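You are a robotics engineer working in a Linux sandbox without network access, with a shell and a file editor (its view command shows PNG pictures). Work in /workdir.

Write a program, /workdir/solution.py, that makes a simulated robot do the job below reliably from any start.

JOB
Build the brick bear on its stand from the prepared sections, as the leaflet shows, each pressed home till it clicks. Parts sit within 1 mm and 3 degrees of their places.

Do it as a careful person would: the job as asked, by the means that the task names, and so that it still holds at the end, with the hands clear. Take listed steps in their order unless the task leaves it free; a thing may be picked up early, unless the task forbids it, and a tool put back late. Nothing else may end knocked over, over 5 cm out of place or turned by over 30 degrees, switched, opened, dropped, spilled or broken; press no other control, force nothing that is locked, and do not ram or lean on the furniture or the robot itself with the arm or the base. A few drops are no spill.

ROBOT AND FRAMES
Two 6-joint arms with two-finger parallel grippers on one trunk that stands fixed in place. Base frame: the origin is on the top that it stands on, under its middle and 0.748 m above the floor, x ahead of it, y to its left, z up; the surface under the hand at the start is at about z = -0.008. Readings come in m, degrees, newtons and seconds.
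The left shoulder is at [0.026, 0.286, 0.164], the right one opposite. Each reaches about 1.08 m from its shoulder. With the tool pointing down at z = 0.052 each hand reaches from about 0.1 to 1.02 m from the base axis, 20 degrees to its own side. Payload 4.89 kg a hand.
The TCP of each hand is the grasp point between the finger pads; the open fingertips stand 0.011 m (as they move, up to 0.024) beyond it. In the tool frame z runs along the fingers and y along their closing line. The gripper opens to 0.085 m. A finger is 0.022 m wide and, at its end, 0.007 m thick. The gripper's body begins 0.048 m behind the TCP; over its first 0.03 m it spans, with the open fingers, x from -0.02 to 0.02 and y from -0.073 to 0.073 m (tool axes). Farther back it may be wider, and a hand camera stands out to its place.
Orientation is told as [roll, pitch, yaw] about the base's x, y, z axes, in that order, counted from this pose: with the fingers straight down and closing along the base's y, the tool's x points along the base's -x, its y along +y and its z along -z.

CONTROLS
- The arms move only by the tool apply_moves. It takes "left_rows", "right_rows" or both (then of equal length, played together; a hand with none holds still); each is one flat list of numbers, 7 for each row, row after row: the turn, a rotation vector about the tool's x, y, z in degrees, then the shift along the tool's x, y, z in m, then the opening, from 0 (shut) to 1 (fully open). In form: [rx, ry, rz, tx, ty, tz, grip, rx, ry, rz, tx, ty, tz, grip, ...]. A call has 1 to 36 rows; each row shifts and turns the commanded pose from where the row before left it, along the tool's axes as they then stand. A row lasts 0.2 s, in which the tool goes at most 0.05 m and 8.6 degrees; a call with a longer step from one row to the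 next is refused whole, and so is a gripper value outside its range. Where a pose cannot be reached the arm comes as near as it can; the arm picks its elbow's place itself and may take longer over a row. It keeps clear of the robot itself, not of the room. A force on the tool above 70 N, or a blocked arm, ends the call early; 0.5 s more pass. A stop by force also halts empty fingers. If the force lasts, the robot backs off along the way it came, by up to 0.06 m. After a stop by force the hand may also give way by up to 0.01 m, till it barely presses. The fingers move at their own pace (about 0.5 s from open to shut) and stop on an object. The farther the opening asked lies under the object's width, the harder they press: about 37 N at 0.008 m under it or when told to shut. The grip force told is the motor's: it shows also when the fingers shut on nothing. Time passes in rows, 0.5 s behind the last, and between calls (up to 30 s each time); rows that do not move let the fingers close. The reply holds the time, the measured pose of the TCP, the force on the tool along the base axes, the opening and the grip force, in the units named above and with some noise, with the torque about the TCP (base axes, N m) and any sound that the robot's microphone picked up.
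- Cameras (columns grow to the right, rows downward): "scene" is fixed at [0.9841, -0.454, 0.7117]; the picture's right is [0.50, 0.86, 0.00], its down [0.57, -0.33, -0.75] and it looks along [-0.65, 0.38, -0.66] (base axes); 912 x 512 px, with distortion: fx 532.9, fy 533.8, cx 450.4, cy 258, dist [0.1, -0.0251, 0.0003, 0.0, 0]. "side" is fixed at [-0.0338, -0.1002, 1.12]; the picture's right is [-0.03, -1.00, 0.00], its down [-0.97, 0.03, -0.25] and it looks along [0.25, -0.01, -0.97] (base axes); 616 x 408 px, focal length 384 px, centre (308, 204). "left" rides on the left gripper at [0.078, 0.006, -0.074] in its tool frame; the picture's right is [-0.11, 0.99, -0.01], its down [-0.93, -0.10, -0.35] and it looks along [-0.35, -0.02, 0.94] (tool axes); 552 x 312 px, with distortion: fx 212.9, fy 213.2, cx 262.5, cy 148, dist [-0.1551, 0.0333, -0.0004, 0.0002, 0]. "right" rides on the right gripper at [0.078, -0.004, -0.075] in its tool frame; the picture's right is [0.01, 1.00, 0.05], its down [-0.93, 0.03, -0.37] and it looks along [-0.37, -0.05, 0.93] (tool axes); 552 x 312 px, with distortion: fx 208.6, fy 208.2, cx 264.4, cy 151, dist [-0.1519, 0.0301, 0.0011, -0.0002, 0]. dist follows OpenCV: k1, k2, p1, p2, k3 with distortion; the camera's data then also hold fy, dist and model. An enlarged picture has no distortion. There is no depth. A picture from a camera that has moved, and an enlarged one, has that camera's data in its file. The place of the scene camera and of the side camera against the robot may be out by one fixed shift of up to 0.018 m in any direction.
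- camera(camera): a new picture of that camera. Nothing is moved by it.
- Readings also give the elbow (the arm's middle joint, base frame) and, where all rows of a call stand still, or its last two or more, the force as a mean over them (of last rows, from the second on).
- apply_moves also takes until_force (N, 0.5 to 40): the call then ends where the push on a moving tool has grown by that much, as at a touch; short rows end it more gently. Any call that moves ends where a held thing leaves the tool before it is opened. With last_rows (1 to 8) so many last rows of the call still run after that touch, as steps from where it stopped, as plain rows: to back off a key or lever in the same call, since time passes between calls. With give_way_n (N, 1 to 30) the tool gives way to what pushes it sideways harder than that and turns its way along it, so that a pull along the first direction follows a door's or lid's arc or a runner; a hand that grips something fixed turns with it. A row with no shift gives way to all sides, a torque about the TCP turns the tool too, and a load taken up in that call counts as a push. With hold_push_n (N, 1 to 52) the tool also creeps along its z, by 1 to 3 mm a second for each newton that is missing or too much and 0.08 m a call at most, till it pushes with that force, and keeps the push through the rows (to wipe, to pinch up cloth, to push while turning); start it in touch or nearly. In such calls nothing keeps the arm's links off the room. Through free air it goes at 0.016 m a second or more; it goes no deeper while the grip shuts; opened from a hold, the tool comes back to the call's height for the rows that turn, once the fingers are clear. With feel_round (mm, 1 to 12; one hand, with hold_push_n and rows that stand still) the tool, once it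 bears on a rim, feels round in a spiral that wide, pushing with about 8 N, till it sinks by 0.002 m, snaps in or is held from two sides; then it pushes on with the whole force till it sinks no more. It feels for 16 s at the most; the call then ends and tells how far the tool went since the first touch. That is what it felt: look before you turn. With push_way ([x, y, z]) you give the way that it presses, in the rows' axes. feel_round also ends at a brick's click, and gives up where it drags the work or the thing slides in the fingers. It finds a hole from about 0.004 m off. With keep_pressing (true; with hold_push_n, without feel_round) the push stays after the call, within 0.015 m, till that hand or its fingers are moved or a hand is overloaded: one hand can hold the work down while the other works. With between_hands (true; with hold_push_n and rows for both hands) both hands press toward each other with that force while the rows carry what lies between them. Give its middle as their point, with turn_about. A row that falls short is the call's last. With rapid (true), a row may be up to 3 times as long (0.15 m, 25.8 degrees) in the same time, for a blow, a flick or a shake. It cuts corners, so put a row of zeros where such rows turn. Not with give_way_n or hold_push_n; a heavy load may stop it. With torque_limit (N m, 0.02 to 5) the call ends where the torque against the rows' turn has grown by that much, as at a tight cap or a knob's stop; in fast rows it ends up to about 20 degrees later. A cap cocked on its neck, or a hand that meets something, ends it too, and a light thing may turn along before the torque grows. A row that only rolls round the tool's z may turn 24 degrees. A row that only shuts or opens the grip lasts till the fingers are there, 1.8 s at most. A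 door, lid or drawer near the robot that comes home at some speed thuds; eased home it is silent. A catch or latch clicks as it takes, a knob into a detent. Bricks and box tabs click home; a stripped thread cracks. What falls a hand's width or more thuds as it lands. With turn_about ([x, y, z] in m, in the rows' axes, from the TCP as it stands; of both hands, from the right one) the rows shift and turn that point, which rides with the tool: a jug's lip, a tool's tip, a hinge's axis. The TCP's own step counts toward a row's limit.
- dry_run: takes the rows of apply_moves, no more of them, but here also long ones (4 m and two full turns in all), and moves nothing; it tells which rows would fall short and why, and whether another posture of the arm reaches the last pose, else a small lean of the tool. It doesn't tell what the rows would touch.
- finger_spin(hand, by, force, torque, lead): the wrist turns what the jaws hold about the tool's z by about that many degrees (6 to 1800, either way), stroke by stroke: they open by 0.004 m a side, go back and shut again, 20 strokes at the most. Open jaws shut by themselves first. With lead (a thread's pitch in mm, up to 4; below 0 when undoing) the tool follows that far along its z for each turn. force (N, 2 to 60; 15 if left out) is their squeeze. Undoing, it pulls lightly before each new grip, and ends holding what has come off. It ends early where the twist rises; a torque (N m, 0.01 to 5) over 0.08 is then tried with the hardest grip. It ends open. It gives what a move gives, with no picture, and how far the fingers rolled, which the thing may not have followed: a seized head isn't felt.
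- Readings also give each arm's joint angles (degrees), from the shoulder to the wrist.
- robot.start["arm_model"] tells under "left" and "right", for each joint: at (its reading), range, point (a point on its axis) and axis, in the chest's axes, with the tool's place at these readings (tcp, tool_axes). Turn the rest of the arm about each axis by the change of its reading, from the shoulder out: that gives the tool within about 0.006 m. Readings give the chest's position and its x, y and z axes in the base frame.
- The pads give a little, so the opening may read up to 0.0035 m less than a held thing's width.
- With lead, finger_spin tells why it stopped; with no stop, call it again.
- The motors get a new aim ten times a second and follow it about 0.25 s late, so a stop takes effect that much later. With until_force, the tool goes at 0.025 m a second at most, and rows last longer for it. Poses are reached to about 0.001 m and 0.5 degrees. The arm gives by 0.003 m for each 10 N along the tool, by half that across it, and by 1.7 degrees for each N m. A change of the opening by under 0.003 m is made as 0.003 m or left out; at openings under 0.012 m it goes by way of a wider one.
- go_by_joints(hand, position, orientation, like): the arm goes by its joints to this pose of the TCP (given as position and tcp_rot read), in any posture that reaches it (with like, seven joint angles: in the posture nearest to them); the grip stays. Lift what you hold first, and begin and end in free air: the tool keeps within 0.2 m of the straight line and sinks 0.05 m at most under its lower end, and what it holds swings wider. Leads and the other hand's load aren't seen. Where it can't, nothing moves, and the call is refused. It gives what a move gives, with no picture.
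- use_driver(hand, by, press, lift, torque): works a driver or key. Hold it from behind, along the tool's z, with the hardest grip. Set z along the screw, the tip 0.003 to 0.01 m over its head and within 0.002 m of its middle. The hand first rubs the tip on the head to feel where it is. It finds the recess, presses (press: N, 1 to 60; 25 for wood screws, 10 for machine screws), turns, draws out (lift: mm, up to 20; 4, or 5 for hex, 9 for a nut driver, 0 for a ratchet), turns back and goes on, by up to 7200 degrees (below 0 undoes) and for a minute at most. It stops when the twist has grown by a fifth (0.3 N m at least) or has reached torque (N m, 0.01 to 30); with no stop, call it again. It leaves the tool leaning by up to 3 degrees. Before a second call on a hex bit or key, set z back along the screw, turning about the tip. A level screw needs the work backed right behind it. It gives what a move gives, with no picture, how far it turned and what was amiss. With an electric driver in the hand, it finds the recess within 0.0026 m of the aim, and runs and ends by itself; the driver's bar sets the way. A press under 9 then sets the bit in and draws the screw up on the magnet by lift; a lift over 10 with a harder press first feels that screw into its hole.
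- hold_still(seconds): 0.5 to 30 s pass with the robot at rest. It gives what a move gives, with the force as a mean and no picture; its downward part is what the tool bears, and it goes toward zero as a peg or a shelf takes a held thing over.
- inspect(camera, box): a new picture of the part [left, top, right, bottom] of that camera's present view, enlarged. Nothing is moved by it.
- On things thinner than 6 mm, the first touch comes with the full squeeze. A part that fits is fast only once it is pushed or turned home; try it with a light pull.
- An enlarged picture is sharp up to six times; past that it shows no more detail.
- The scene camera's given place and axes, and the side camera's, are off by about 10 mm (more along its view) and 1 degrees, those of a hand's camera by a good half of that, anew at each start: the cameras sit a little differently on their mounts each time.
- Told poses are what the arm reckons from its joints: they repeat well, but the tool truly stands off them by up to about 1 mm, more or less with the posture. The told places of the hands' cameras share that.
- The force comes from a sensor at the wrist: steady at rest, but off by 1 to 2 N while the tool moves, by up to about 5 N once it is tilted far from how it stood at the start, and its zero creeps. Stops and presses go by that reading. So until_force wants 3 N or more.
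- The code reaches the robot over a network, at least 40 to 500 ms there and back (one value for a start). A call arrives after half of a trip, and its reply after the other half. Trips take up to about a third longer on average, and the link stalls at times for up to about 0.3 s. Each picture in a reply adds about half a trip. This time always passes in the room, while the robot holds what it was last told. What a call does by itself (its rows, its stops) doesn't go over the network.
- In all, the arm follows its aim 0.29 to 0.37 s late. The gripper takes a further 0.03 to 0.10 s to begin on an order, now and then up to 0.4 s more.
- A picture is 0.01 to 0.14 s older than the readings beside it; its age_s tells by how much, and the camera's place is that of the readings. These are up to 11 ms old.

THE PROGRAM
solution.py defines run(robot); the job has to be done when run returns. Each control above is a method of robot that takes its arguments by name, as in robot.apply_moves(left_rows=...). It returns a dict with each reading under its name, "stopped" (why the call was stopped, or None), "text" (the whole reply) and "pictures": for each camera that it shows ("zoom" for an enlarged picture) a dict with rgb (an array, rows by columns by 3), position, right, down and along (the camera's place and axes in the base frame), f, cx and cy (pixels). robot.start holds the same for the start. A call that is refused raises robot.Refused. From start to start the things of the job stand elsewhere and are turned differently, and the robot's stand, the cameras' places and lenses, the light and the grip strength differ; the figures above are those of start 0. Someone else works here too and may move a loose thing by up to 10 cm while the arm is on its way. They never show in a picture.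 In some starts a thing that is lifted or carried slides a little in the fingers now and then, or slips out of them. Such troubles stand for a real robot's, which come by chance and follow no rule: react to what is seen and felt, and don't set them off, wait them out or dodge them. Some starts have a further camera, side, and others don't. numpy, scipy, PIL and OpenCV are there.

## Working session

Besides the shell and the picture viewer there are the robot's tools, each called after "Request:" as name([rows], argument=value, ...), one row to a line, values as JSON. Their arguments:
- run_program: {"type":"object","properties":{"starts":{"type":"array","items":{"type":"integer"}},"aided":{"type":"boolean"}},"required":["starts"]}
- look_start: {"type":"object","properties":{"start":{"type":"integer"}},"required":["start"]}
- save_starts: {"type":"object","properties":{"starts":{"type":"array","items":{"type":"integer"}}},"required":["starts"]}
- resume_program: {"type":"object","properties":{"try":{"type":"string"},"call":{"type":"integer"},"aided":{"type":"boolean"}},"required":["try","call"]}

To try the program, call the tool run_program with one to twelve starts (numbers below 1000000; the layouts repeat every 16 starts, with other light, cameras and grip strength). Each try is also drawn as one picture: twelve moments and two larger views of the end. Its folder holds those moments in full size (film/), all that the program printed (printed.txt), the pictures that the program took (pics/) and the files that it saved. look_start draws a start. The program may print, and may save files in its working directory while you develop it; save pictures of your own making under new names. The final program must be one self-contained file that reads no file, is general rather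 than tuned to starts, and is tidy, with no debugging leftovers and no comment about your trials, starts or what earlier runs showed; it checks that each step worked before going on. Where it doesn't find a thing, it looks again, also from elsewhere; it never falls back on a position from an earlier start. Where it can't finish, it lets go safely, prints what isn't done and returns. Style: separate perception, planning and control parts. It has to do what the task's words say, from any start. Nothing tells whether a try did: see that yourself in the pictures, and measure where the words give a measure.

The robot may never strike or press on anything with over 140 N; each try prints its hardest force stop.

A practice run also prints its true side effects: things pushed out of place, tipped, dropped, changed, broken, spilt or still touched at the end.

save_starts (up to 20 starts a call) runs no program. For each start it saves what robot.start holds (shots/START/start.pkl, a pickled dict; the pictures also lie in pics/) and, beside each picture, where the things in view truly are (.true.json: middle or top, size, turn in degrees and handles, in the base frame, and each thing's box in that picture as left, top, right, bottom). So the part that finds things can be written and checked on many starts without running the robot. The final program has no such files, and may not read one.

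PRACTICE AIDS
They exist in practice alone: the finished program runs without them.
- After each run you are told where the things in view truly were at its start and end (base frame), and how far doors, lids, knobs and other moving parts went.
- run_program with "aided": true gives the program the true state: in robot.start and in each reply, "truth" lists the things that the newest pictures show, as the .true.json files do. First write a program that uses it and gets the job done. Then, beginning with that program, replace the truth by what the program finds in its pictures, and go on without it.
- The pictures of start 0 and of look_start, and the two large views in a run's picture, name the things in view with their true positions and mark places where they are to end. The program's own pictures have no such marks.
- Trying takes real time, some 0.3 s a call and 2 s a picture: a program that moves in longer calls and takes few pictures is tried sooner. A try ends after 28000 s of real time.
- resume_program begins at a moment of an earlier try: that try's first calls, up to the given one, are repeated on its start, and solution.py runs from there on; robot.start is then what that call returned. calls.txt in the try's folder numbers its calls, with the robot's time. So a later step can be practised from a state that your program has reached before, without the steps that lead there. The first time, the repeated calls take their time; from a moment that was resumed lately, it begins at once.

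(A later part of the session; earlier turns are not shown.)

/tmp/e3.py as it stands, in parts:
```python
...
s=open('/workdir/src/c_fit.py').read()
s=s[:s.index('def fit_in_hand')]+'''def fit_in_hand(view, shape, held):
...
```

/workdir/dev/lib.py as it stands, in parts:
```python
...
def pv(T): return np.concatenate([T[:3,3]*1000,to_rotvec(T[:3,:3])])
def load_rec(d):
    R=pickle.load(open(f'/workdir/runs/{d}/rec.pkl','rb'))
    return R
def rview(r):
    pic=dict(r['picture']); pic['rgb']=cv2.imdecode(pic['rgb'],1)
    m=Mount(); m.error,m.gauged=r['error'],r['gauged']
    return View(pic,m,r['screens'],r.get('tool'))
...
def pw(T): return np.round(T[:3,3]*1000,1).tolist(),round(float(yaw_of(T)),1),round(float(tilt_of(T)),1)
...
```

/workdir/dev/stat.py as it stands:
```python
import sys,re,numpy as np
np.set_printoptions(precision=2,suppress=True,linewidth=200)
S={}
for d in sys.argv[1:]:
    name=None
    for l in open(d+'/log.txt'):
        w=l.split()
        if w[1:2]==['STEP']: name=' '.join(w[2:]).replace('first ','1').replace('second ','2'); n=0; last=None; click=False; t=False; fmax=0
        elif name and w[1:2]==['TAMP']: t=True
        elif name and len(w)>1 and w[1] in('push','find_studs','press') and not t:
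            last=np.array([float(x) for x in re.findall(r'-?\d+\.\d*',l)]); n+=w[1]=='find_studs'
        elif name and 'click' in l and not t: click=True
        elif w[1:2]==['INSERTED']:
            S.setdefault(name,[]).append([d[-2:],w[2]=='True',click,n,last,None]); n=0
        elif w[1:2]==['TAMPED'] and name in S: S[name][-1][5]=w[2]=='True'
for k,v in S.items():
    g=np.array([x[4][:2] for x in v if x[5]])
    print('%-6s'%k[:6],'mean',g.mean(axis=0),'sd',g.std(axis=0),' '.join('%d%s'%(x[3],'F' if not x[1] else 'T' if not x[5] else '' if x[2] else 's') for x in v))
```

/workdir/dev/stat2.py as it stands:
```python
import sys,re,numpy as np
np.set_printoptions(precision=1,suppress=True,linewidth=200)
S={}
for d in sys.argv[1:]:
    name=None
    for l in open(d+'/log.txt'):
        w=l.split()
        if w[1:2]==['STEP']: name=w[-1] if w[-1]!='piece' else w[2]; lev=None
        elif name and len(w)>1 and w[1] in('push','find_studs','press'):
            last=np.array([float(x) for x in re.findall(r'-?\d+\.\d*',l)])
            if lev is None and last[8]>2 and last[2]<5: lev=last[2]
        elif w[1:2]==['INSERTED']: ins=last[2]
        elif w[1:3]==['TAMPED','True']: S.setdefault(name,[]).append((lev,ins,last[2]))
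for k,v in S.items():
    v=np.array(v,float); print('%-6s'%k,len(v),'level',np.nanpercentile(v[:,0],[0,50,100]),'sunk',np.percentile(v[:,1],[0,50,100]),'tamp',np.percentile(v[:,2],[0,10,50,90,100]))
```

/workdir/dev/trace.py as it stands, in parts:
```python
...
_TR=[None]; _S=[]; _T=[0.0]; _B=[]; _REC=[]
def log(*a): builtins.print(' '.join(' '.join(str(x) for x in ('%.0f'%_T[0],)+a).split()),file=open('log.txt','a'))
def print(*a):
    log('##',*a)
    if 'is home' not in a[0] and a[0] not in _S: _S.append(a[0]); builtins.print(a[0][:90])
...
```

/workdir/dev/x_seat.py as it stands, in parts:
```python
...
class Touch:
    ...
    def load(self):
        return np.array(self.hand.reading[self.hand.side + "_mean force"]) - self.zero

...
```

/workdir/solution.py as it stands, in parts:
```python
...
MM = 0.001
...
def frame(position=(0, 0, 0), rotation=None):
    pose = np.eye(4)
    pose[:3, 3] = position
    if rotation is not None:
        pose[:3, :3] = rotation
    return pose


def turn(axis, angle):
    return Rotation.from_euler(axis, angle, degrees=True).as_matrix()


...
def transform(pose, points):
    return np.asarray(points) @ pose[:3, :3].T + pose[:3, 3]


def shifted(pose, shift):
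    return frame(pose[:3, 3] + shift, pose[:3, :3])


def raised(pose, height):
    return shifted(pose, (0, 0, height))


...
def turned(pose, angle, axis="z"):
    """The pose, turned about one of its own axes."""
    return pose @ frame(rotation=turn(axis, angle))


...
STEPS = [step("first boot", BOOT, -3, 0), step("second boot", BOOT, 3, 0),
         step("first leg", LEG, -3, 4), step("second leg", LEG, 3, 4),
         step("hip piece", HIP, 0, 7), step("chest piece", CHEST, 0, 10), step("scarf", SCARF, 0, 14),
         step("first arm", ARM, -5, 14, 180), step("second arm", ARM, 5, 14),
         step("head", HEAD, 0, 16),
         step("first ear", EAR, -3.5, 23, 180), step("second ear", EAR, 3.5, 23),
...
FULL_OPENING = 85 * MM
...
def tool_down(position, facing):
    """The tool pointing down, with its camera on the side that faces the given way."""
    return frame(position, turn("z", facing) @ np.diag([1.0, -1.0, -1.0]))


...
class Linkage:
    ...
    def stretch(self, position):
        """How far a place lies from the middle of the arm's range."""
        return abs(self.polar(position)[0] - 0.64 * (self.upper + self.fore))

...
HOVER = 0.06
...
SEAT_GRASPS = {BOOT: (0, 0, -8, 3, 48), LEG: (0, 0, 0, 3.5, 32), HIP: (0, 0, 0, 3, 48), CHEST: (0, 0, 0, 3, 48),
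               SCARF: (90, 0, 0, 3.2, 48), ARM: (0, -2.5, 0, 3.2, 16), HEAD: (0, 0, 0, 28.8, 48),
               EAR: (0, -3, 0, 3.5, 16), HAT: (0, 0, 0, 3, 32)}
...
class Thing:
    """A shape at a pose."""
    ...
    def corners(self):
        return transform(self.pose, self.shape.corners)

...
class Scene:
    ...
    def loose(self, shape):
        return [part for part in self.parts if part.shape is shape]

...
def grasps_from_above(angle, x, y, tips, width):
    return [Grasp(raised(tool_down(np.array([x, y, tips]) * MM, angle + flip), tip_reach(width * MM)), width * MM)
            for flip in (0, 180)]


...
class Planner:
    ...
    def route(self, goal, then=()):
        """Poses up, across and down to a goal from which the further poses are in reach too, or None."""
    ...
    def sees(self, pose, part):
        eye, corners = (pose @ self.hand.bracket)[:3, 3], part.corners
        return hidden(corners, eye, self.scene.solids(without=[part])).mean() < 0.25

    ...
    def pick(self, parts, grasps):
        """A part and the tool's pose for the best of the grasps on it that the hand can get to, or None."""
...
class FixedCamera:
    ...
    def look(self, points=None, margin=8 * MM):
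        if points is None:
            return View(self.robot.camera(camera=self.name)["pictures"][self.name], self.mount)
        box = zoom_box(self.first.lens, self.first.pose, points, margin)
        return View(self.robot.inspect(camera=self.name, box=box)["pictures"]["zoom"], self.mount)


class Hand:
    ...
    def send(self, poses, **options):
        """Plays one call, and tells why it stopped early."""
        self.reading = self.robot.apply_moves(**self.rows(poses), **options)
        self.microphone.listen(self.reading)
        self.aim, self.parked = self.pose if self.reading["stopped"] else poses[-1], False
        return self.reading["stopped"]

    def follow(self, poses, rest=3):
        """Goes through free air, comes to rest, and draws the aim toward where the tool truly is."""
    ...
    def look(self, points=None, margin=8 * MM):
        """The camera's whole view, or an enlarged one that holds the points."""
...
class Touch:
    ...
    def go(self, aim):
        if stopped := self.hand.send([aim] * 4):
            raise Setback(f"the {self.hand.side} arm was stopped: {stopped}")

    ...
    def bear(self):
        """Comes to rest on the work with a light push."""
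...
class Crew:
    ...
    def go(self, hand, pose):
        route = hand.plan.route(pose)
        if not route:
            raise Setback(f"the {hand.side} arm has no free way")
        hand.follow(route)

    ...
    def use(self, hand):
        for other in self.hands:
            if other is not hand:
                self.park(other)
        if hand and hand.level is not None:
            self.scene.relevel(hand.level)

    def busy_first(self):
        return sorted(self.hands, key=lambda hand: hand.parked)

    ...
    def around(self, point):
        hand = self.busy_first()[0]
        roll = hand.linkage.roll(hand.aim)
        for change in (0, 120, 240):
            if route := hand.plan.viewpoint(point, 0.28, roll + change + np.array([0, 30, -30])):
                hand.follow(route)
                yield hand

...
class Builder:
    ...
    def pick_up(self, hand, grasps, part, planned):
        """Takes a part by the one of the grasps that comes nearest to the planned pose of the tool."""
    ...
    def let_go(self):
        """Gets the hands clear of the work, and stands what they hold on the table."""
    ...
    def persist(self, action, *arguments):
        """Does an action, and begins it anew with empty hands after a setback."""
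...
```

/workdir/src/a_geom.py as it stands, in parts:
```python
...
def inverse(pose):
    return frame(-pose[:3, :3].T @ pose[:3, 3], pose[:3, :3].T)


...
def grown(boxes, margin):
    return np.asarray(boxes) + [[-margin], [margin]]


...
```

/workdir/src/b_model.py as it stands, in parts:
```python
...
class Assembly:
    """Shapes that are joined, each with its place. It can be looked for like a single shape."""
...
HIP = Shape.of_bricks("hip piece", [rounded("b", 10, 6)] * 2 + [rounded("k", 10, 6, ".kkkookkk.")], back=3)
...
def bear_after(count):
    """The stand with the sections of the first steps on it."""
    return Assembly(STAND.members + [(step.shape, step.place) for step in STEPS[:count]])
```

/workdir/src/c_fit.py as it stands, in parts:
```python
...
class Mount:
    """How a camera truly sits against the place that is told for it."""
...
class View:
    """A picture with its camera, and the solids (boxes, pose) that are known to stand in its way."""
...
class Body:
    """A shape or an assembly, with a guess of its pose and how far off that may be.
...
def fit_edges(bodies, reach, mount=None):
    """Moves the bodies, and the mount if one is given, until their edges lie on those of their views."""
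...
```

```bash
cd /workdir
cat > dev/x_fall.py <<'EOF'

def _work(b):
    crew,scene=b.crew,b.scene
    rng=np.random.default_rng(int(abs(b.robot.start['left_position'][0])*1e4))
    b.persist(crew.survey)
    for hand in crew.busy_first(): b.persist(crew.gauge,hand)
    for step in STEPS[:int(rng.choice([0,1,3,3,5]))]: b.persist(b.build,step)
    del _REC[:]
    def rec(kind,view,shape,t):
        _REC.append(dict(kind=kind,truth=t,level=scene.level,bear=scene.bear.pose,parts=[(p.shape.name,p.pose,p in todo) for p in scene.parts],picture=view.picture,error=view.mount.error,gauged=True,screens=view.screens,shape=shape.name,done=crew.done,result=None))
    todo=list(scene.parts); rng.shuffle(todo)
    for part in list(todo):
        try:
            for hand in sorted(crew.hands,key=lambda h:h.linkage.stretch(part.middle)+0.2*h.parked):
                crew.use(hand); grasps=grasps_from_above(*SEAT_GRASPS[part.shape])
                if choice:=hand.plan.pick([part],grasps): break
            else: continue
            b.pick_up(hand,grasps,*choice); shape=part.shape
            share=rng.choice([0.1,0.3,0.5,0.75,0.85])
            p=hand.aim[:3,3]*(1-share)+scene.bear.middle*share; p[2]=max(hand.aim[2,3]+0.01,scene.bear.corners[:,2].max()+0.06)
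            lean=rng.choice([0,30,-30,50])
            crew.go(hand,turned(frame(p,hand.aim[:3,:3]),lean,'y'))
            hand.look(); before=[t['centre'] for t in _TR[0] if t['name'].endswith('bear '+shape.name)]
            way=turn('z',rng.uniform(0,360))[:,0]
            hand.opening=hand.width+6*MM
            hand.send([shifted(hand.aim,way*d) for d in (-0.02,-0.03,0.0,0.03,0.04,0.04)]); hand.load=None; hand.opening=FULL_OPENING
            t=None
            for k,_ in zip(range(2),crew.around(p)):
                view=hand.look()
                new=[x for x in _TR[0] if x['name'].endswith('bear '+shape.name) and np.linalg.norm(x['centre']-p)<0.3
                     and all(np.linalg.norm(x['centre']-q)>0.012 for q in [o.middle for o in scene.loose(shape)]+[transform(scene.bear.pose@pl,s.middle) for s,pl in scene.bear.shape.members])]
                if not new: continue
                t=min(new,key=lambda x:np.linalg.norm(x['centre']-p)); c=np.array(t['centre'])
                rec('scan',view,shape,t); rec('far',hand.look(c[None],0.09),shape,t)
            if t is None: continue
            log('FELL',shape.name,t['centre'],t.get('tilt'))
            thing=Thing(shape,frame(c,turn('z',t['yaw']))@frame(-shape.middle)); n=0
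            for _ in range(8):
                pose=raised(turned(tool_down(c,rng.uniform(0,360)),rng.choice([0,0,18,-18,35,-35]),'y')@frame((0,0,-0.015)),HOVER)
                if n<2 and hand.plan.sees(pose,thing) and (route:=hand.plan.route(pose)):
                    hand.follow(route); n+=1; rec('near',hand.look(thing.corners,18*MM),shape,t)
            scene.parts.append(thing)
        except (Setback,b.robot.Refused) as e:
            log('##',e)
            try: b.let_go()
            except Setback: pass
        except ValueError as e: log('##',e)
    _REC[:]=[r for r in _REC if r['kind'] in('far','near') or r['kind']=='scan' and 'shape' in r]
Builder.work=_work
EOF
cat src/*.py dev/trace.py dev/x_fall.py > solution.py; python3 -c "import solution"; python3 dev/stat.py runs/030_*
```

```text
1boot  mean [0.19 0.07] sd [0.43 0.38] 0 0 0 0 0 0 0 0
2boot  mean [-0.35  0.21] sd [0.19 0.68] 0 0 0 0
1leg   mean [-0.16  0.21] sd [0.62 0.57] 0 0 0 0
2leg   mean [ 0.43 -0.97] sd [0. 0.] 0
hip pi mean [0.24 0.32] sd [0. 0.] 0
chest  mean nan sd nan 0T 0T 0T 0T 0F 0T/workdir/dev/stat.py:18: RuntimeWarning: Mean of empty slice.
  print('%-6s'%k[:6],'mean',g.mean(axis=0),'sd',g.std(axis=0),' '.join('%d%s'%(x[3],'F' if not x[1] else 'T' if not x[5] else '' if x[2] else 's') for x in v))
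numpy/_core/_methods.py:144: RuntimeWarning: invalid value encountered in scalar divide
  ret = ret.dtype.type(ret / rcount)
numpy/_core/_methods.py:222: RuntimeWarning: Degrees of freedom <= 0 for slice
  ret = _var(a, axis=axis, dtype=dtype, out=out, ddof=ddof,
numpy/_core/_methods.py:180: RuntimeWarning: invalid value encountered in divide
  arrmean = um.true_divide(arrmean, div, out=arrmean,
numpy/_core/_methods.py:214: RuntimeWarning: invalid value encountered in scalar divide
  ret = ret.dtype.type(ret / rcount)
```

Request:
run_program(starts=[1,2,7,10,11,12], aided=true)

```text
start 1: the program ran to its end; ended at 2561 s after 1115 calls; force stops 0; side effects: none; picture: runs/031_start1/film.png
truly, at the start (base frame, m): weighted stand middle [0.325, -0.065, 0.006], turned 173.0 degrees; brick bear boot middle [0.239, 0.37, 0.011], turned 47.0 degrees; brick bear boot middle [0.418, -0.179, 0.011], turned 16.0 degrees; brick bear leg middle [0.336, -0.188, 0.008], turned -116.0 degrees; brick bear leg middle [0.373, -0.393, 0.008], turned 119.0 degrees; brick bear hip piece middle [0.239, 0.12, 0.008], turned -153.0 degrees; brick bear chest piece middle [0.373, 0.27, 0.011], turned 109.0 degrees; brick bear scarf middle [0.229, -0.189, 0.004], turned 98.0 degrees; brick bear arm middle [0.424, 0.046, 0.016], turned -54.0 degrees; brick bear arm middle [0.31, 0.254, 0.016], turned -148.0 degrees; brick bear head middle [0.168, -0.04, 0.02], turned 54.0 degrees; brick bear ear middle [0.564, 0.261, 0.007], turned 174.0 degrees; brick bear ear middle [0.356, -0.281, 0.007], turned 137.0 degrees; brick bear hat middle [0.424, 0.143, 0.01], turned -30.0 degrees; leaflet middle [0.604, -0.033, 0.132], turned -93.0 degrees
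truly, at the end (base frame, m): weighted stand middle [0.325, -0.066, 0.006], turned 172.0 degrees; brick bear boot middle [0.302, -0.054, 0.027], turned 172.0 degrees; brick bear boot middle [0.228, 0.077, 0.011], turned 98.0 degrees; brick bear leg middle [0.301, -0.062, 0.049], turned 172.0 degrees; brick bear hip piece middle [0.217, 0.1, 0.052], turned 98.0 degrees; brick bear chest piece middle [0.373, 0.27, 0.011], turned 109.0 degrees; brick bear scarf middle [0.229, -0.189, 0.004], turned 98.0 degrees; brick bear arm middle [0.424, 0.046, 0.016], turned -54.0 degrees; brick bear arm middle [0.31, 0.254, 0.016], turned -148.0 degrees; brick bear head middle [0.168, -0.04, 0.02], turned 54.0 degrees; brick bear ear middle [0.564, 0.261, 0.007], turned 174.0 degrees; brick bear ear middle [0.356, -0.281, 0.007], turned 137.0 degrees; brick bear hat middle [0.424, 0.143, 0.01], turned -30.0 degrees
Setback: the hip piece did not go home.
Setback: the stand was not found again.
Setback: the hip piece is not where it was.
Giving up: there were too many setbacks in a row.
Not done: hip piece, chest piece, scarf, first arm, second arm, head, first ear, second ea

start 2: the program ran to its end; ended at 1055 s after 700 calls; force stops 0; side effects: none; picture: runs/031_start2/film.png
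truly, at the start (base frame, m): weighted stand middle [0.246, 0.157, 0.009], turned 17.0 degrees; brick bear boot middle [0.303, -0.381, 0.014], turned 30.0 degrees; brick bear boot middle [0.444, -0.275, 0.014], turned -145.0 degrees; brick bear leg middle [0.395, 0.356, 0.01], turned 127.0 degrees; brick bear leg middle [0.48, 0.199, 0.01], turned 88.0 degrees; brick bear hip piece middle [0.466, 0.125, 0.01], turned 146.0 degrees; brick bear chest piece middle [0.389, -0.121, 0.014], turned 153.0 degrees; brick bear scarf middle [0.342, -0.277, 0.007], turned 156.0 degrees; brick bear arm middle [0.28, 0.033, 0.019], turned -125.0 degrees; brick bear arm middle [0.476, 0.262, 0.019], turned -39.0 degrees; brick bear head middle [0.406, -0.017, 0.023], turned -89.0 degrees; brick bear ear middle [0.397, 0.186, 0.01], turned -20.0 degrees; brick bear ear middle [0.248, -0.04, 0.01], turned 92.0 degrees; brick bear hat middle [0.337, 0.277, 0.013], turned -29.0 degrees; leaflet middle [0.66, -0.031, 0.124], turned -85.0 degrees
truly, at the end (base frame, m): weighted stand middle [0.247, 0.157, 0.009], turned 17.0 degrees; brick bear boot middle [0.272, 0.156, 0.03], turned 17.0 degrees; brick bear boot middle [0.226, 0.142, 0.03], turned 17.0 degrees; brick bear leg middle [0.27, 0.164, 0.052], turned -73.0 degrees; brick bear leg middle [0.224, 0.15, 0.052], turned -163.0 degrees; brick bear hip piece middle [0.247, 0.157, 0.071], turned 17.0 degrees; brick bear chest piece middle [0.367, -0.109, 0.024], turned -146.0 degrees; brick bear scarf middle [0.331, -0.233, 0.007], turned 158.0 degrees; brick bear arm middle [0.164, -0.094, 0.008], turned 127.0 degrees; brick bear arm middle [0.373, 0.199, 0.016], turned 4.0 degrees; brick bear head middle [0.527, 0.128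, 0.023], turned 5.0 degrees; brick bear ear middle [0.404, 0.183, 0.01], turned -19.0 degrees; brick bear ear middle [0.345, 0.072, 0.008], turned -108.0 degrees; brick bear hat middle [0.251, 0.162, 0.094], turned 3.0 degrees
Setback: the boot lies otherwise than was planned for.
Setback: the hip piece slid in the fingers.
Not done: chest piece, scarf, first arm, second arm, head, first ear, second ear, hat.

start 7: the program ran to its end; ended at 809 s after 528 calls; force stops 0; side effects: none; picture: runs/031_start7/film.png
truly, at the start (base frame, m): weighted stand middle [0.318, 0.004, 0.005], turned -103.0 degrees; brick bear boot middle [0.217, 0.172, 0.009], turned 62.0 degrees; brick bear boot middle [0.393, 0.238, 0.009], turned 8.0 degrees; brick bear leg middle [0.338, 0.352, 0.006], turned -145.0 degrees; brick bear leg middle [0.438, -0.152, 0.006], turned -23.0 degrees; brick bear hip piece middle [0.309, -0.29, 0.006], turned -47.0 degrees; brick bear chest piece middle [0.503, 0.141, 0.009], turned -67.0 degrees; brick bear scarf middle [0.251, -0.138, 0.003], turned 43.0 degrees; brick bear arm middle [0.256, 0.449, 0.015], turned -103.0 degrees; brick bear arm middle [0.281, 0.169, 0.015], turned 144.0 degrees; brick bear head middle [0.44, -0.036, 0.019], turned 125.0 degrees; brick bear ear middle [0.429, 0.082, 0.005], turned -3.0 degrees; brick bear ear middle [0.514, -0.276, 0.005], turned 21.0 degrees; brick bear hat middle [0.347, -0.178, 0.009], turned -81.0 degrees; leaflet middle [0.656, -0.01, 0.125], turned -93.0 degrees
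truly, at the end (base frame, m): weighted stand middle [0.317, 0.004, 0.005], turned -103.0 degrees; brick bear boot middle [0.315, 0.029, 0.025], turned -103.0 degrees; brick bear boot middle [0.304, -0.017, 0.025], turned -103.0 degrees; brick bear leg middle [0.312, -0.019, 0.048], turned -103.0 degrees; brick bear leg middle [0.323, 0.027, 0.048], turned 77.0 degrees; brick bear hip piece middle [0.317, 0.004, 0.067], turned -103.0 degrees; brick bear chest piece middle [0.505, 0.127, 0.036], turned 133.0 degrees; brick bear scarf middle [0.272, -0.069, 0.012], turned 75.0 degrees; brick bear arm middle [0.256, 0.449, 0.015], turned -103.0 degrees; brick bear arm middle [0.128, 0.186, 0.004], turned -75.0 degrees; brick bear head middle [0.34, 0.026, 0.1], turned 119.0 degrees; brick bear ear middle [0.381, 0.181, 0.005], turned -90.0 degrees; brick bear ear middle [0.4, 0.014, 0.004], turned -13.0 degrees; brick bear hat middle [0.342, -0.091, 0.011], turned 105.0 degrees
Not done: chest piece, scarf, first arm, second arm, head, first ear, second ear, hat.

start 10: the program ran to its end; ended at 1116 s after 667 calls; force stops 0; side effects: none; picture: runs/031_start10/film.png
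truly, at the start (base frame, m): weighted stand middle [0.35, 0.216, 0.004], turned -159.0 degrees; brick bear boot middle [0.411, 0.041, 0.008], turned 174.0 degrees; brick bear boot middle [0.25, 0.463, 0.008], turned -176.0 degrees; brick bear leg middle [0.327, -0.004, 0.005], turned 0.0 degrees; brick bear leg middle [0.244, 0.166, 0.005], turned 169.0 degrees; brick bear hip piece middle [0.201, 0.038, 0.005], turned -77.0 degrees; brick bear chest piece middle [0.395, -0.084, 0.008], turned -93.0 degrees; brick bear scarf middle [0.437, -0.197, 0.002], turned -172.0 degrees; brick bear arm middle [0.323, 0.357, 0.014], turned 161.0 degrees; brick bear arm middle [0.277, 0.057, 0.014], turned -144.0 degrees; brick bear head middle [0.074, 0.154, 0.018], turned -37.0 degrees; brick bear ear middle [0.317, 0.111, 0.004], turned 90.0 degrees; brick bear ear middle [0.345, -0.278, 0.004], turned -124.0 degrees; brick bear hat middle [0.465, 0.151, 0.008], turned -174.0 degrees; leaflet middle [0.632, 0.109, 0.129], turned -96.0 degrees
truly, at the end (base frame, m): weighted stand middle [0.35, 0.216, 0.004], turned -159.0 degrees; brick bear boot middle [0.37, 0.232, 0.024], turned -159.0 degrees; brick bear boot middle [0.325, 0.215, 0.024], turned -159.0 degrees; brick bear leg middle [0.373, 0.225, 0.047], turned -159.0 degrees; brick bear leg middle [0.328, 0.208, 0.047], turned 21.0 degrees; brick bear hip piece middle [0.35, 0.217, 0.066], turned -159.0 degrees; brick bear chest piece middle [0.39, -0.054, 0.008], turned -94.0 degrees; brick bear scarf middle [0.37, 0.066, 0.002], turned 104.0 degrees; brick bear arm middle [0.324, 0.302, 0.003], turned 95.0 degrees; brick bear arm middle [0.329, 0.141, 0.011], turned 21.0 degrees; brick bear head middle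 [0.187, 0.352, 0.019], turned -53.0 degrees; brick bear ear middle [0.214, 0.394, 0.003], turned -155.0 degrees; brick bear ear middle [0.366, 0.104, 0.003], turned 117.0 degrees; brick bear hat middle [0.337, 0.212, 0.089], turned -150.0 degrees
Setback: the leg slid in the fingers.
Not done: chest piece, scarf, first arm, second arm, head, first ear, second ear, hat.

start 11: the program ran to its end; ended at 693 s after 428 calls; force stops 0; side effects: none; picture: runs/031_start11/film.png
truly, at the start (base frame, m): weighted stand middle [0.123, 0.241, 0.005], turned 162.0 degrees; brick bear boot middle [0.331, 0.077, 0.01], turned 33.0 degrees; brick bear boot middle [0.394, -0.325, 0.01], turned 31.0 degrees; brick bear leg middle [0.231, -0.011, 0.007], turned -119.0 degrees; brick bear leg middle [0.383, -0.2, 0.007], turned 101.0 degrees; brick bear hip piece middle [0.431, -0.042, 0.007], turned 79.0 degrees; brick bear chest piece middle [0.439, 0.232, 0.01], turned 2.0 degrees; brick bear scarf middle [0.3, -0.104, 0.004], turned 56.0 degrees; brick bear arm middle [0.307, -0.018, 0.016], turned 158.0 degrees; brick bear arm middle [0.244, 0.38, 0.016], turned -13.0 degrees; brick bear head middle [0.288, 0.176, 0.02], turned -14.0 degrees; brick bear ear middle [0.382, 0.307, 0.006], turned 3.0 degrees; brick bear ear middle [0.13, 0.109, 0.006], turned -163.0 degrees; brick bear hat middle [0.223, -0.132, 0.009], turned -89.0 degrees; leaflet middle [0.618, 0.067, 0.129], turned -86.0 degrees
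truly, at the end (base frame, m): weighted stand middle [0.123, 0.241, 0.005], turned 162.0 degrees; brick bear boot middle [0.249, 0.241, 0.012], turned 31.0 degrees; brick bear boot middle [0.215, 0.064, 0.011], turned 43.0 degrees; brick bear leg middle [0.23, 0.126, 0.013], turned -92.0 degrees; brick bear leg middle [0.345, -0.058, 0.007], turned 90.0 degrees; brick bear hip piece middle [0.272, 0.03, 0.007], turned 112.0 degrees; brick bear chest piece middle [0.408, 0.246, 0.01], turned 9.0 degrees; brick bear scarf middle [0.117, 0.093, 0.004], turned -170.0 degrees; brick bear arm middle [0.231, 0.201, 0.004], turned -33.0 degrees; brick bear arm middle [0.244, 0.38, 0.016], turned -13.0 degrees; brick bear head middle [0.144, 0.31, 0.033], turned 60.0 degrees; brick bear ear middle [0.29, 0.258, 0.004], turned -120.0 degrees; brick bear ear middle [0.161, 0.119, 0.006], turned -129.0 degrees; brick bear hat middle [0.138, 0.209, 0.025], turned -92.0 degrees
Not done: first boot, second boot, first leg, second leg, hip piece, chest piece, scarf, f

start 12: the program ran to its end; ended at 672 s after 388 calls; force stops 0; side effects: none; picture: runs/031_start12/film.png
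truly, at the start (base frame, m): weighted stand middle [0.293, 0.008, 0.008], turned 98.0 degrees; brick bear boot middle [0.192, -0.254, 0.013], turned -41.0 degrees; brick bear boot middle [0.365, -0.163, 0.013], turned -14.0 degrees; brick bear leg middle [0.357, 0.356, 0.01], turned 33.0 degrees; brick bear leg middle [0.218, 0.352, 0.01], turned 25.0 degrees; brick bear hip piece middle [0.412, 0.022, 0.01], turned -44.0 degrees; brick bear chest piece middle [0.276, -0.148, 0.013], turned 125.0 degrees; brick bear scarf middle [0.467, 0.184, 0.007], turned -54.0 degrees; brick bear arm middle [0.515, 0.335, 0.019], turned 164.0 degrees; brick bear arm middle [0.127, 0.053, 0.019], turned -136.0 degrees; brick bear head middle [0.325, 0.285, 0.023], turned -7.0 degrees; brick bear ear middle [0.289, 0.15, 0.009], turned 114.0 degrees; brick bear ear middle [0.413, -0.3, 0.009], turned 121.0 degrees; brick bear hat middle [0.123, 0.25, 0.012], turned -149.0 degrees; leaflet middle [0.638, 0.054, 0.14], turned -93.0 degrees
truly, at the end (base frame, m): weighted stand middle [0.293, 0.008, 0.008], turned 98.0 degrees; brick bear boot middle [0.145, -0.089, 0.013], turned 0.0 degrees; brick bear boot middle [0.33, -0.029, 0.031], turned 87.0 degrees; brick bear leg middle [0.325, 0.127, 0.01], turned -4.0 degrees; brick bear leg middle [0.218, 0.352, 0.01], turned 25.0 degrees; brick bear hip piece middle [0.401, 0.06, 0.023], turned -53.0 degrees; brick bear chest piece middle [0.297, -0.078, 0.023], turned 170.0 degrees; brick bear scarf middle [0.485, 0.261, 0.007], turned -55.0 degrees; brick bear arm middle [0.4, -0.181, 0.019], turned 90.0 degrees; brick bear arm middle [0.318, -0.181, 0.019], turned -91.0 degrees; brick bear head middle [0.305, 0.199, 0.023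], turned -40.0 degrees; brick bear ear middle [0.317, 0.096, 0.009], turned -101.0 degrees; brick bear ear middle [0.354, -0.092, 0.011], turned -102.0 degrees; brick bear hat middle [0.293, 0.06, 0.028], turned -149.0 degrees
Not done: first boot, second boot, first leg, second leg, hip piece, chest piece, scarf, f
```

```bash
cd /workdir; sed -i "s/'find_studs'/'slides'/g" dev/stat.py dev/stat2.py; awk '/STEP hip/{f=1} f' runs/031_start1/log.txt | grep -v ' id ' | cut -c1-100 | awk '/Setback/{n++} n<1' | awk '$2!="hover"' | head -130
```

```text
817 STEP hip piece
817 PICK right hip piece ([239.7, 119.0, -2.1], -153.1, 0.0) roll -31 lean 0 2
840 inhand 39 [-0.06 -0.49 0.12 -0.02 0.05 -0.06]
840 bear [-0.03 -0.46 0.03 -0. 0. 0.06] 0.81
847 inhand 40 [ 0.01 -0.01 -0.01 -0.01 0.02 -0.03]
858 push [ 0.07 -0.08 2.26] [-0.02 -0. -0.14] [-0.09 -0.37 0.21]
860 push [-0.18 -0.42 1.56] [-0.12 -0. -0.14] [-0.53 -0.02 0.97]
862 push [-0.18 -0.42 1.56] [-0.02 -0. -0.14] [0.06 0.42 3.58]
864 push [-0.23 -0.73 1.56] [-0.02 -0. -0.14] [0.98 0.93 8.95]
866 press [-0.32 -0.14 1.46] [-0.12 -0.1 -0.14] [-0.62 -0.61 3.03]
868 slides [ 0.1 -0.27 1.56] [-0.02 0.1 -0.14] [-2.24 0.57 3.18]
870 slides [1.41 0.43 1.46] [-0.02 -0. -0.14] [-0.6 -0.12 3.44]
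872 push [1.31 0.41 1.36] [-0.02 0.1 -0.14] [0.66 1.09 8.77]
874 press [1.21 0.4 1.46] [-0.02 0.1 -0.14] [0.11 0.28 3.69]
876 slides [1.21 0.4 1.36] [-0.02 0.1 -0.14] [0.08 0.25 3.65]
878 slides [0.41 0.38 1.26] [-0.02 0.1 -0.14] [ 0.94 -0.23 3.66]
880 slides [-0.51 0.44 1.16] [-0.12 -0.1 -0.04] [ 1.02 -0.79 3.75]
882 push [-0.5 0.34 1.06] [-0.02 -0.2 -0.04] [1.09 0.5 9.25]
884 push [-0.59 0.33 1.06] [ 0.08 -0.2 -0.04] [ 1.88 1.44 14.43]
886 push [-0.59 0.33 0.96] [-0.12 -0.1 -0.04] [ 0.35 -0.23 18.81]
888 push [-0.59 0.33 0.96] [-0.12 -0.1 -0.04] [ 0.43 0.33 21.24]
890 press [-0.59 0.33 0.96] [-0.02 -0.1 -0.04] [ 0.3 -0.2 4.47]
892 slides [-0.59 0.33 0.96] [-0.02 -0.1 -0.04] [ 0.17 -0.16 4.08]
894 slides [-0.25 0.08 0.96] [ 0.18 -0. -0.14] [-2.07 2.56 4.3 ]
896 push [-0.25 0.08 0.96] [-0.02 -0. -0.14] [1.2 1.21 9.35]
898 push [-0.35 0.06 0.86] [ 0.08 -0.1 -0.14] [ 2.15 1.92 14.56]
900 push [-0.37 0.16 0.86] [-0.12 -0.1 -0.14] [-0.02 0.21 19.08]
902 push [-0.37 0.16 0.86] [-0.12 -0. -0.14] [ 0.59 0.64 21.8 ]
905 press [-0.15 0.09 0.86] [ 0.18 0.1 -0.14] [-2.44 1.91 4.41]
907 slides [-0.07 0.2 0.86] [-0.02 0.1 -0.14] [-2.46 0.73 3.68]
909 slides [-0. 0.42 0.96] [-0.22 0.2 -0.04] [-2.43 -1.91 3.05]
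911 push [-0.17 0.19 0.86] [-0.02 0.1 -0.04] [1.01 0.67 8.87]
913 push [-0.35 0.06 0.86] [-0.02 -0. -0.04] [ 2.21 1.92 14.52]
915 push [-0.37 0.16 0.86] [-0.12 -0. -0.14] [ 0.16 0.36 19.09]
917 push [-0.37 0.16 0.76] [-0.12 -0. -0.14] [ 1.21 1.15 24.05]
919 press [-0.2 0.39 0.76] [-0.22 0.1 -0.04] [-2.25 -2.15 3.41]
921 slides [-0.18 0.29 0.76] [-0.12 0.1 -0.04] [ 0.33 -0.24 3.72]
923 slides [-0.58 0.23 0.76] [-0.02 0.1 -0.14] [1.17 1. 4.1 ]
925 slides [-0.66 0.11 0.76] [ 0.08 -0.1 -0.14] [3.48 2.65 5.04]
927 push [-0.68 0.21 0.76] [-0.02 -0. -0.14] [0.28 0.25 0.75]
929 push [-0.58 0.23 0.76] [-0.02 -0. -0.14] [0.99 0.63 3.06]
931 push [-0.68 0.21 0.76] [-0.02 -0. -0.04] [1.6 1.44 8.64]
933 push [-0.66 0.11 0.66] [ 0.08 -0. -0.04] [-0.56 2.58 13.52]
935 push [-0.68 0.21 0.66] [-0.12 -0.1 -0.14] [ 3.49 0.65 18.73]
937 push [-0.55 0.03 0.66] [-0.12 -0. -0.14] [ 1.71 1.72 23.39]
939 push [-0.45 0.05 0.46] [-0.32 0.2 -0.14] [-0.61 -0.19 24.49]
941 press [-0.55 0.03 0.46] [-0.12 0.1 -0.14] [1.24 0.67 3.63]
941 INSERTED True
943 TAMP
958 push [-0.24 0.05 2.6 ] [-0. 0.2 0.22] [0.07 0.04 0.26]
960 push [-0.24 0.05 1.6 ] [-0. 0.2 0.22] [-0.12 -0.04 0.11]
962 push [-0.33 -0.06 1.3 ] [-0. 0.1 0.22] [-0.03 -0.18 2.37]
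964 push [-0.31 -0.16 1.1 ] [0. 0. 0.22] [0.75 0.41 7.86]
966 push [-0.18 -0.35 1.1 ] [-0. 0.2 0.22] [-1.32 1.59 10.74]
968 push [-0.28 -0.36 1. ] [-0.2 -0. 0.22] [ 1.87 -0.03 15.81]
970 push [-0.28 -0.36 0.9 ] [-0.2 0.2 0.22] [ 0.49 0.94 20.72]
972 push [-0.27 -0.46 0.8 ] [-0.2 0.2 0.22] [ 1.21 2.09 25.97]
974 push [-0.31 -0.16 0.7 ] [-0.4 0.1 0.22] [ 1.83 0.83 30.8 ]
976 push [-0.21 -0.15 0.7 ] [-0.4 0.3 0.22] [-0.03 1.26 35.67]
978 push [-0.21 -0.15 0.7 ] [-0.4 0.3 0.22] [ 0.56 2.23 40.97]
980 press [-0.18 -0.35 1.2 ] [-0. 0.3 0.22] [-2.46 0.17 4.99]
982 TAMPED False 0
986 SECTION (np.float64(0.8384351852611004), (np.float64(0.0007577290730440023), np.float64(2.223711
```

```bash
cd /workdir && grep -E "##|None (click|pop|thud)|STEP|TAMP|INSERTED|SECTION|PICK| bear " runs/031_start1/log.txt | awk '$1>280 && $1<1700' | sed 's/np.float64//g' | cut -c1-90
```

```text
291 TAMPED True 1
291 STEP second boot
307 PICK right boot ([234.0, 372.8, -2.1], 46.4, 0.0) roll 74 lean 18 179
361 PICK right boot ([341.3, 88.0, -2.1], -0.1, 0.0) roll -47 lean 0 2
389 bear [ 0.13 1.26 0.06 -0.01 -0.06 -1. ] 0.85
486 ! right None click [1.15 1.24 6.83]
488 INSERTED True
491 ! right None pop [ 0.32 0.27 -0.38]
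491 TAMP
517 ! right None click [-0.79 -1.56 8.05]
535 TAMPED True 1
535 STEP first leg
535 PICK right leg ([335.2, -186.1, -2.1], 64.7, 0.0) roll -44 lean 0 2
561 bear [-0.22 -2.88 -0.54 0.01 0.01 -0.04] 0.71
650 ! right None click [-1.55 -1.21 9.85]
653 INSERTED True
655 TAMP
698 TAMPED True 1
698 STEP second leg
698 PICK right leg ([372.2, -393.7, -2.1], 29.2, 0.0) roll -40 lean 0 2
722 bear [ 0.33 0.84 -0.32 0.01 0.01 -0.06] 0.74
769 ! right None click [-1.89 0.24 8.55]
771 INSERTED True
773 TAMP
817 TAMPED True 1
817 STEP hip piece
817 PICK right hip piece ([239.7, 119.0, -2.1], -153.1, 0.0) roll -31 lean 0 2
840 bear [-0.03 -0.46 0.03 -0. 0. 0.06] 0.81
941 INSERTED True
943 TAMP
982 TAMPED False 0
986 SECTION ((0.8384351852611004), ((0.0007577290730440023), (2.2237114685416386)))
986 ## Setback: the hip piece did not go home.
988 STEP hip piece
988 PICK right hip piece ([325.3, -64.3, 59.3], 170.6, 2.0) roll -45 lean 2 2
1005 ! right None pop [ 1. 0.4 -1.8]
1008 bear [ 0.05 0.21 -0.03 -0. 0. -0.49] 0.50
1040 ## Setback: the stand was not found again.
1076 STEP hip piece
1076 PICK right hip piece ([220.0, 101.0, -2.1], 89.4, 0.0) roll 31 lean 0 2
1118 ## Setback: the hip piece is not where it was.
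1123 STEP hip piece
1363 PICK left hip piece ([224.7, 104.7, -2.5], 98.2, 0.0) roll -41 lean 0 2
1414 ## Setback: the hip piece is not where it was.
1421 STEP hip piece
1640 PICK left hip piece ([224.7, 104.7, -2.5], 98.3, 0.0) roll -41 lean 0 2
1693 ## Setback: the hip piece is not where it was.
```

```bash
cd /workdir && grep -n inspect runs/031_start1/calls.txt | awk '{print}' | sed -n '30,48p' | cut -c1-60; ls runs/031_start1/pics | sed -n '1,4p'; ls runs/031_start1/pics | wc -l
```

```text
147:147 343.4 s inspect
160:160 369.6 s inspect
168:168 389.2 s inspect
169:169 390.4 s inspect
172:172 396.8 s inspect
246:246 546.0 s inspect
254:254 561.3 s inspect
255:255 562.4 s inspect
258:258 567.5 s inspect
329:329 706.4 s inspect
337:337 722.9 s inspect
338:338 724.1 s inspect
341:341 730.1 s inspect
390:390 824.2 s inspect
398:398 840.8 s inspect
399:399 842.0 s inspect
402:402 847.4 s inspect
472:472 986.4 s inspect
479:479 993.7 s inspect
000_left.json
000_left.png
000_right.json
000_right.png
668
```

```bash
cd /workdir && ls runs/031_start1/pics/*.png | grep zoom | sed -n '40,56p' | xargs -n1 basename | tr '\n' ' '; cat dev/m.py | head -12; grep -nE "inspect|camera" runs/031_start1/calls.txt | grep -nE " (390.4|562.4|724.1|842.0|847.4|986.4) "
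```

```text
1056_zoom.png 1063_zoom.png 1064_zoom.png 1069_zoom.png 1074_zoom.png 107_zoom.png 1081_zoom.png 1088_zoom.png 1089_zoom.png 1102_zoom.png 1109_zoom.png 1110_zoom.png 1118_zoom.png 1119_zoom.png 1120_zoom.png 1134_zoom.png 1139_zoom.png import sys,glob
from PIL import Image, ImageDraw
def montage(files,cols,out,rot=0,size=None,crop=None):
    ims=[Image.open(f).convert('RGB') for f in files]
    if crop: ims=[i.crop(crop) for i in ims]
    w,h=size or ims[0].size
    M=Image.new('RGB',(w*cols,h*((len(ims)+cols-1)//cols)))
    for i,(im,f) in enumerate(zip(ims,files)):
        im=im.rotate(rot).resize((w,h),Image.LANCZOS); ImageDraw.Draw(im).text((3,3),f.split('/')[-1][:-4],fill=(0,255,255))
        M.paste(im,((i%cols)*w,(i//cols)*h))
    M.save(out)
if __name__=='__main__':
36:169:169 390.4 s inspect
40:255:255 562.4 s inspect
44:338:338 724.1 s inspect
48:399:399 842.0 s inspect
49:402:402 847.4 s inspect
50:472:472 986.4 s inspect
```

```bash
cd /workdir/runs/031_start1/pics && ls *zoom.png | sort -n | tr '\n' ' ' | sed 's/_zoom.png//g' | cut -c1-300
```

```text
012 013 014 016 017 018 020 021 022 024 025 031 032 033 035 047 060 064 068 072 089 093 097 100 107 117 118 121 174 180 195 204 205 208 288 296 297 301 376 384 385 388 440 448 449 452 525 532 540 542 546 547 548 552 553 558 559 561 567 574 586 590 591 595 596 602 607 611 612 616 617 621 625 626 636 
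```

```bash
cd /workdir/runs/031_start1/pics && python3 /workdir/dev/m.py /tmp/r.png 2 449_zoom.png 452_zoom.png 525_zoom.png 540_zoom.png
```

```text
(no output)
```

View /tmp/r.png

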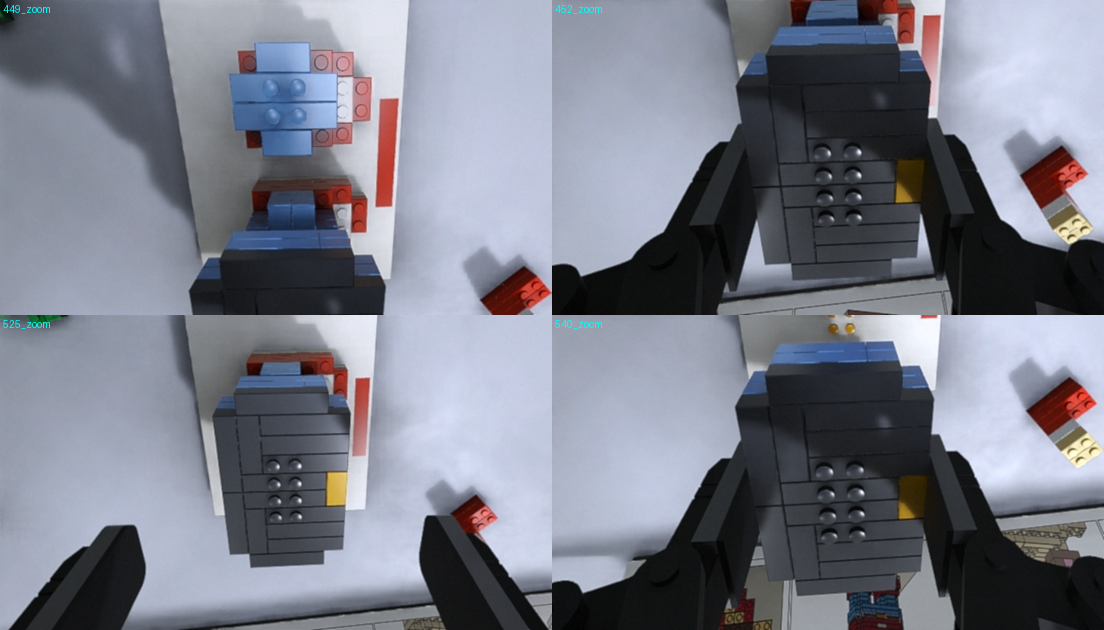

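```bash
cd /workdir && cat >> dev/lib.py <<'EOF'
def pview(d,n,error):
    import json
    J=json.load(open(f'/workdir/runs/{d}/pics/{n}_zoom.json')); J['rgb']=np.array(Image.open(f'/workdir/runs/{d}/pics/{n}_zoom.png').convert('RGB'))
    m=Mount(); m.error,m.gauged=error,True
    return View(J,m)
EOF
python3 - <<'EOF'
exec(open('/workdir/dev/lib.py').read())
d='031_start1'; R=load_rec(d)
for i in (39,40):
    r=R[i]; v=rview(r)
    b=fit_edges([Body(HIP,v.tool@r['result'],[MM]*3+[1,1,2],[v],axes=v.tool[:3,:3])],2*MM)
    print('hip loose',pv(inverse(b.guess)@b.pose),b.support)
S=pickle.load(open(glob.glob(f'runs/{d}/snap_04_817.pkl')[0],'rb')); bear=S['bear']; print(pw(bear))
v=pview(d,'449',r['error']); v.screens=rview(R[39]).screens+[(grown(HIP.boxes,1.5*MM),rview(R[39]).tool@R[39]['result'])]
A=bear_after(4)
for nm,mem in (('all',A.members),('stand',A.members[:1]),('legs',A.members[3:]),('b1',A.members[1:2]),('b2',A.members[2:3]),('l1',A.members[3:4]),('l2',A.members[4:])):
    sc=v.screens; v.screens=sc+[(s.boxes,bear@p) for s,p in A.members if not any(p is q for _,q in mem)]
    b=fit_edges([Body(Assembly(mem),bear,[2*MM,2*MM,.5*MM,.1,.1,2],[v],pivot=mem[-1][1][:3,3])],3*MM); v.screens=sc
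    print(nm,pv(inverse(bear@mem[-1][1])@b.pose@mem[-1][1]),'%.2f'%b.support)
v=pview(d,'525',r['error'])
A=bear_after(5)
for nm,mem,sp in (('stand',A.members[:1],.1),('hip',A.members[5:],2)):
    v.screens=[(s.boxes,bear@p) for s,p in A.members if not any(p is q for _,q in mem)]
    b=fit_edges([Body(Assembly(mem),bear,[2*MM,2*MM,1*MM,sp,sp,2],[v],pivot=mem[-1][1][:3,3])],3*MM)
    print(nm,pv(inverse(bear@mem[-1][1])@b.pose@mem[-1][1]),'%.2f'%b.support)
for r in R[30:48]:
    if r.get('truth'): print([(t['name'][-4:],t['centre'],t['yaw'],t.get('tilt')) for t in r['truth'] if abs(t['centre'][0]-.325)<.04 and abs(t['centre'][1]+.065)<.03])
EOF
grep GAUGE runs/031_start1/log.txt | cut -c1-150
```

```text
hip loose [-0.04  0.37 -0.04 -0.02  0.18 -0.98] 0.7133455239327963
hip loose [-0.05  0.4  -0.05  0.04  0.09 -0.96] 0.7224946302956924
([325.0, -64.2, -2.1], 171.3, 0.0)
all [-0.06 -0.5   0.16 -0.01  0.02  0.1 ] 0.85
stand [-0.11 -0.56  0.14  0.01  0.    0.13] 0.93
legs [-0.03 -0.43  0.05 -0.    0.01  0.08] 0.79
b1 [-0.23 -0.6  -0.21  0.02  0.02  0.11] 0.79
b2 [-0.04 -0.52  0.08  0.    0.   -0.05] 0.83
l1 [-0.01 -0.52 -0.    0.    0.01 -0.53] 0.73
l2 [-0.03 -0.38  0.   -0.   -0.   -0.22] 0.85
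stand [-0.13  0.42 -0.06 -0.   -0.02  0.14] 0.93
hip [-0.34  0.08  0.63  0.78 -2.02 -0.75] 0.84
[('tand', [0.325, -0.065, 0.006], 173.0, 0), ('boot', [0.302, -0.054, 0.027], 172.0, 0), ('boot', [0.35, -0.061, 0.027], 172.0, 0)]
[('tand', [0.325, -0.065, 0.006], 173.0, 0), ('boot', [0.302, -0.054, 0.027], 172.0, 0), ('boot', [0.35, -0.061, 0.027], 172.0, 0), (' leg', [0.349, -0.068, 0.049], -98.0, 0)]
[('tand', [0.325, -0.065, 0.006], 173.0, 0), ('boot', [0.302, -0.054, 0.027], 172.0, 0), ('boot', [0.35, -0.061, 0.027], 172.0, 0), (' leg', [0.349, -0.069, 0.049], -98.0, 0), (' leg', [0.301, -0.062, 0.049], 172.0, 0)]
[('tand', [0.325, -0.065, 0.006], 173.0, 0), ('boot', [0.302, -0.054, 0.027], 173.0, 0), ('boot', [0.35, -0.06, 0.027], 172.0, 0), (' leg', [0.349, -0.068, 0.049], -98.0, 0), (' leg', [0.301, -0.062, 0.049], 172.0, 0), ('iece', [0.326, -0.065, 0.069], 172.0, 2)]
[('tand', [0.325, -0.066, 0.006], 172.0, 0), ('boot', [0.302, -0.054, 0.027], 172.0, 0), ('boot', [0.349, -0.058, 0.225], 177.0, 0), (' leg', [0.349, -0.066, 0.247], -94.0, 1), (' leg', [0.301, -0.062, 0.049], 172.0, 0), ('iece', [0.325, -0.064, 0.267], 176.0, 2)]
[('tand', [0.325, -0.066, 0.006], 172.0, 0), ('boot', [0.302, -0.054, 0.027], 172.0, 0), ('boot', [0.349, -0.058, 0.225], 177.0, 0), (' leg', [0.349, -0.066, 0.247], -94.0, 1), (' leg', [0.301, -0.062, 0.049], 172.0, 0), ('iece', [0.325, -0.064, 0.267], 176.0, 2)]
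[('tand', [0.325, -0.066, 0.006], 172.0, 0), ('boot', [0.302, -0.054, 0.027], 172.0, 0), ('boot', [0.349, -0.058, 0.225], 177.0, 0), (' leg', [0.349, -0.066, 0.247], -94.0, 1), (' leg', [0.301, -0.062, 0.049], 172.0, 0), ('iece', [0.325, -0.064, 0.267], 176.0, 2)]
[('tand', [0.325, -0.066, 0.006], 172.0, 0), ('boot', [0.302, -0.054, 0.027], 172.0, 0), ('boot', [0.349, -0.058, 0.225], 177.0, 0), (' leg', [0.349, -0.066, 0.247], -94.0, 1), (' leg', [0.301, -0.062, 0.049], 172.0, 0), ('iece', [0.325, -0.064, 0.267], 176.0, 2)]
[('tand', [0.325, -0.066, 0.006], 172.0, 0), ('boot', [0.302, -0.054, 0.027], 172.0, 0), ('boot', [0.308, -0.047, 0.224], -63.0, 1), (' leg', [0.315, -0.043, 0.246], 27.0, 1), (' leg', [0.301, -0.062, 0.049], 172.0, 0), ('iece', [0.325, -0.064, 0.267], -64.0, 2)]
127 GAUGE [-0.83 -2.02 8.61 0.18 -0.5 0.75] level -0.0021 [0.79 0.78 0.82 0.8 ] ('bear', np.float64(0.78), ([325.0, -64.7, -2.1], 171.5, 0.0))
191 GAUGE [ 0.66 5.11 -0.97 0.21 0.1 0.21] level -0.0025 [0.84 0.85 0.83 0.54] ('bear', np.float64(0.76), ([325.0, -65.1, -2.5], 172.4, 0.0))
```

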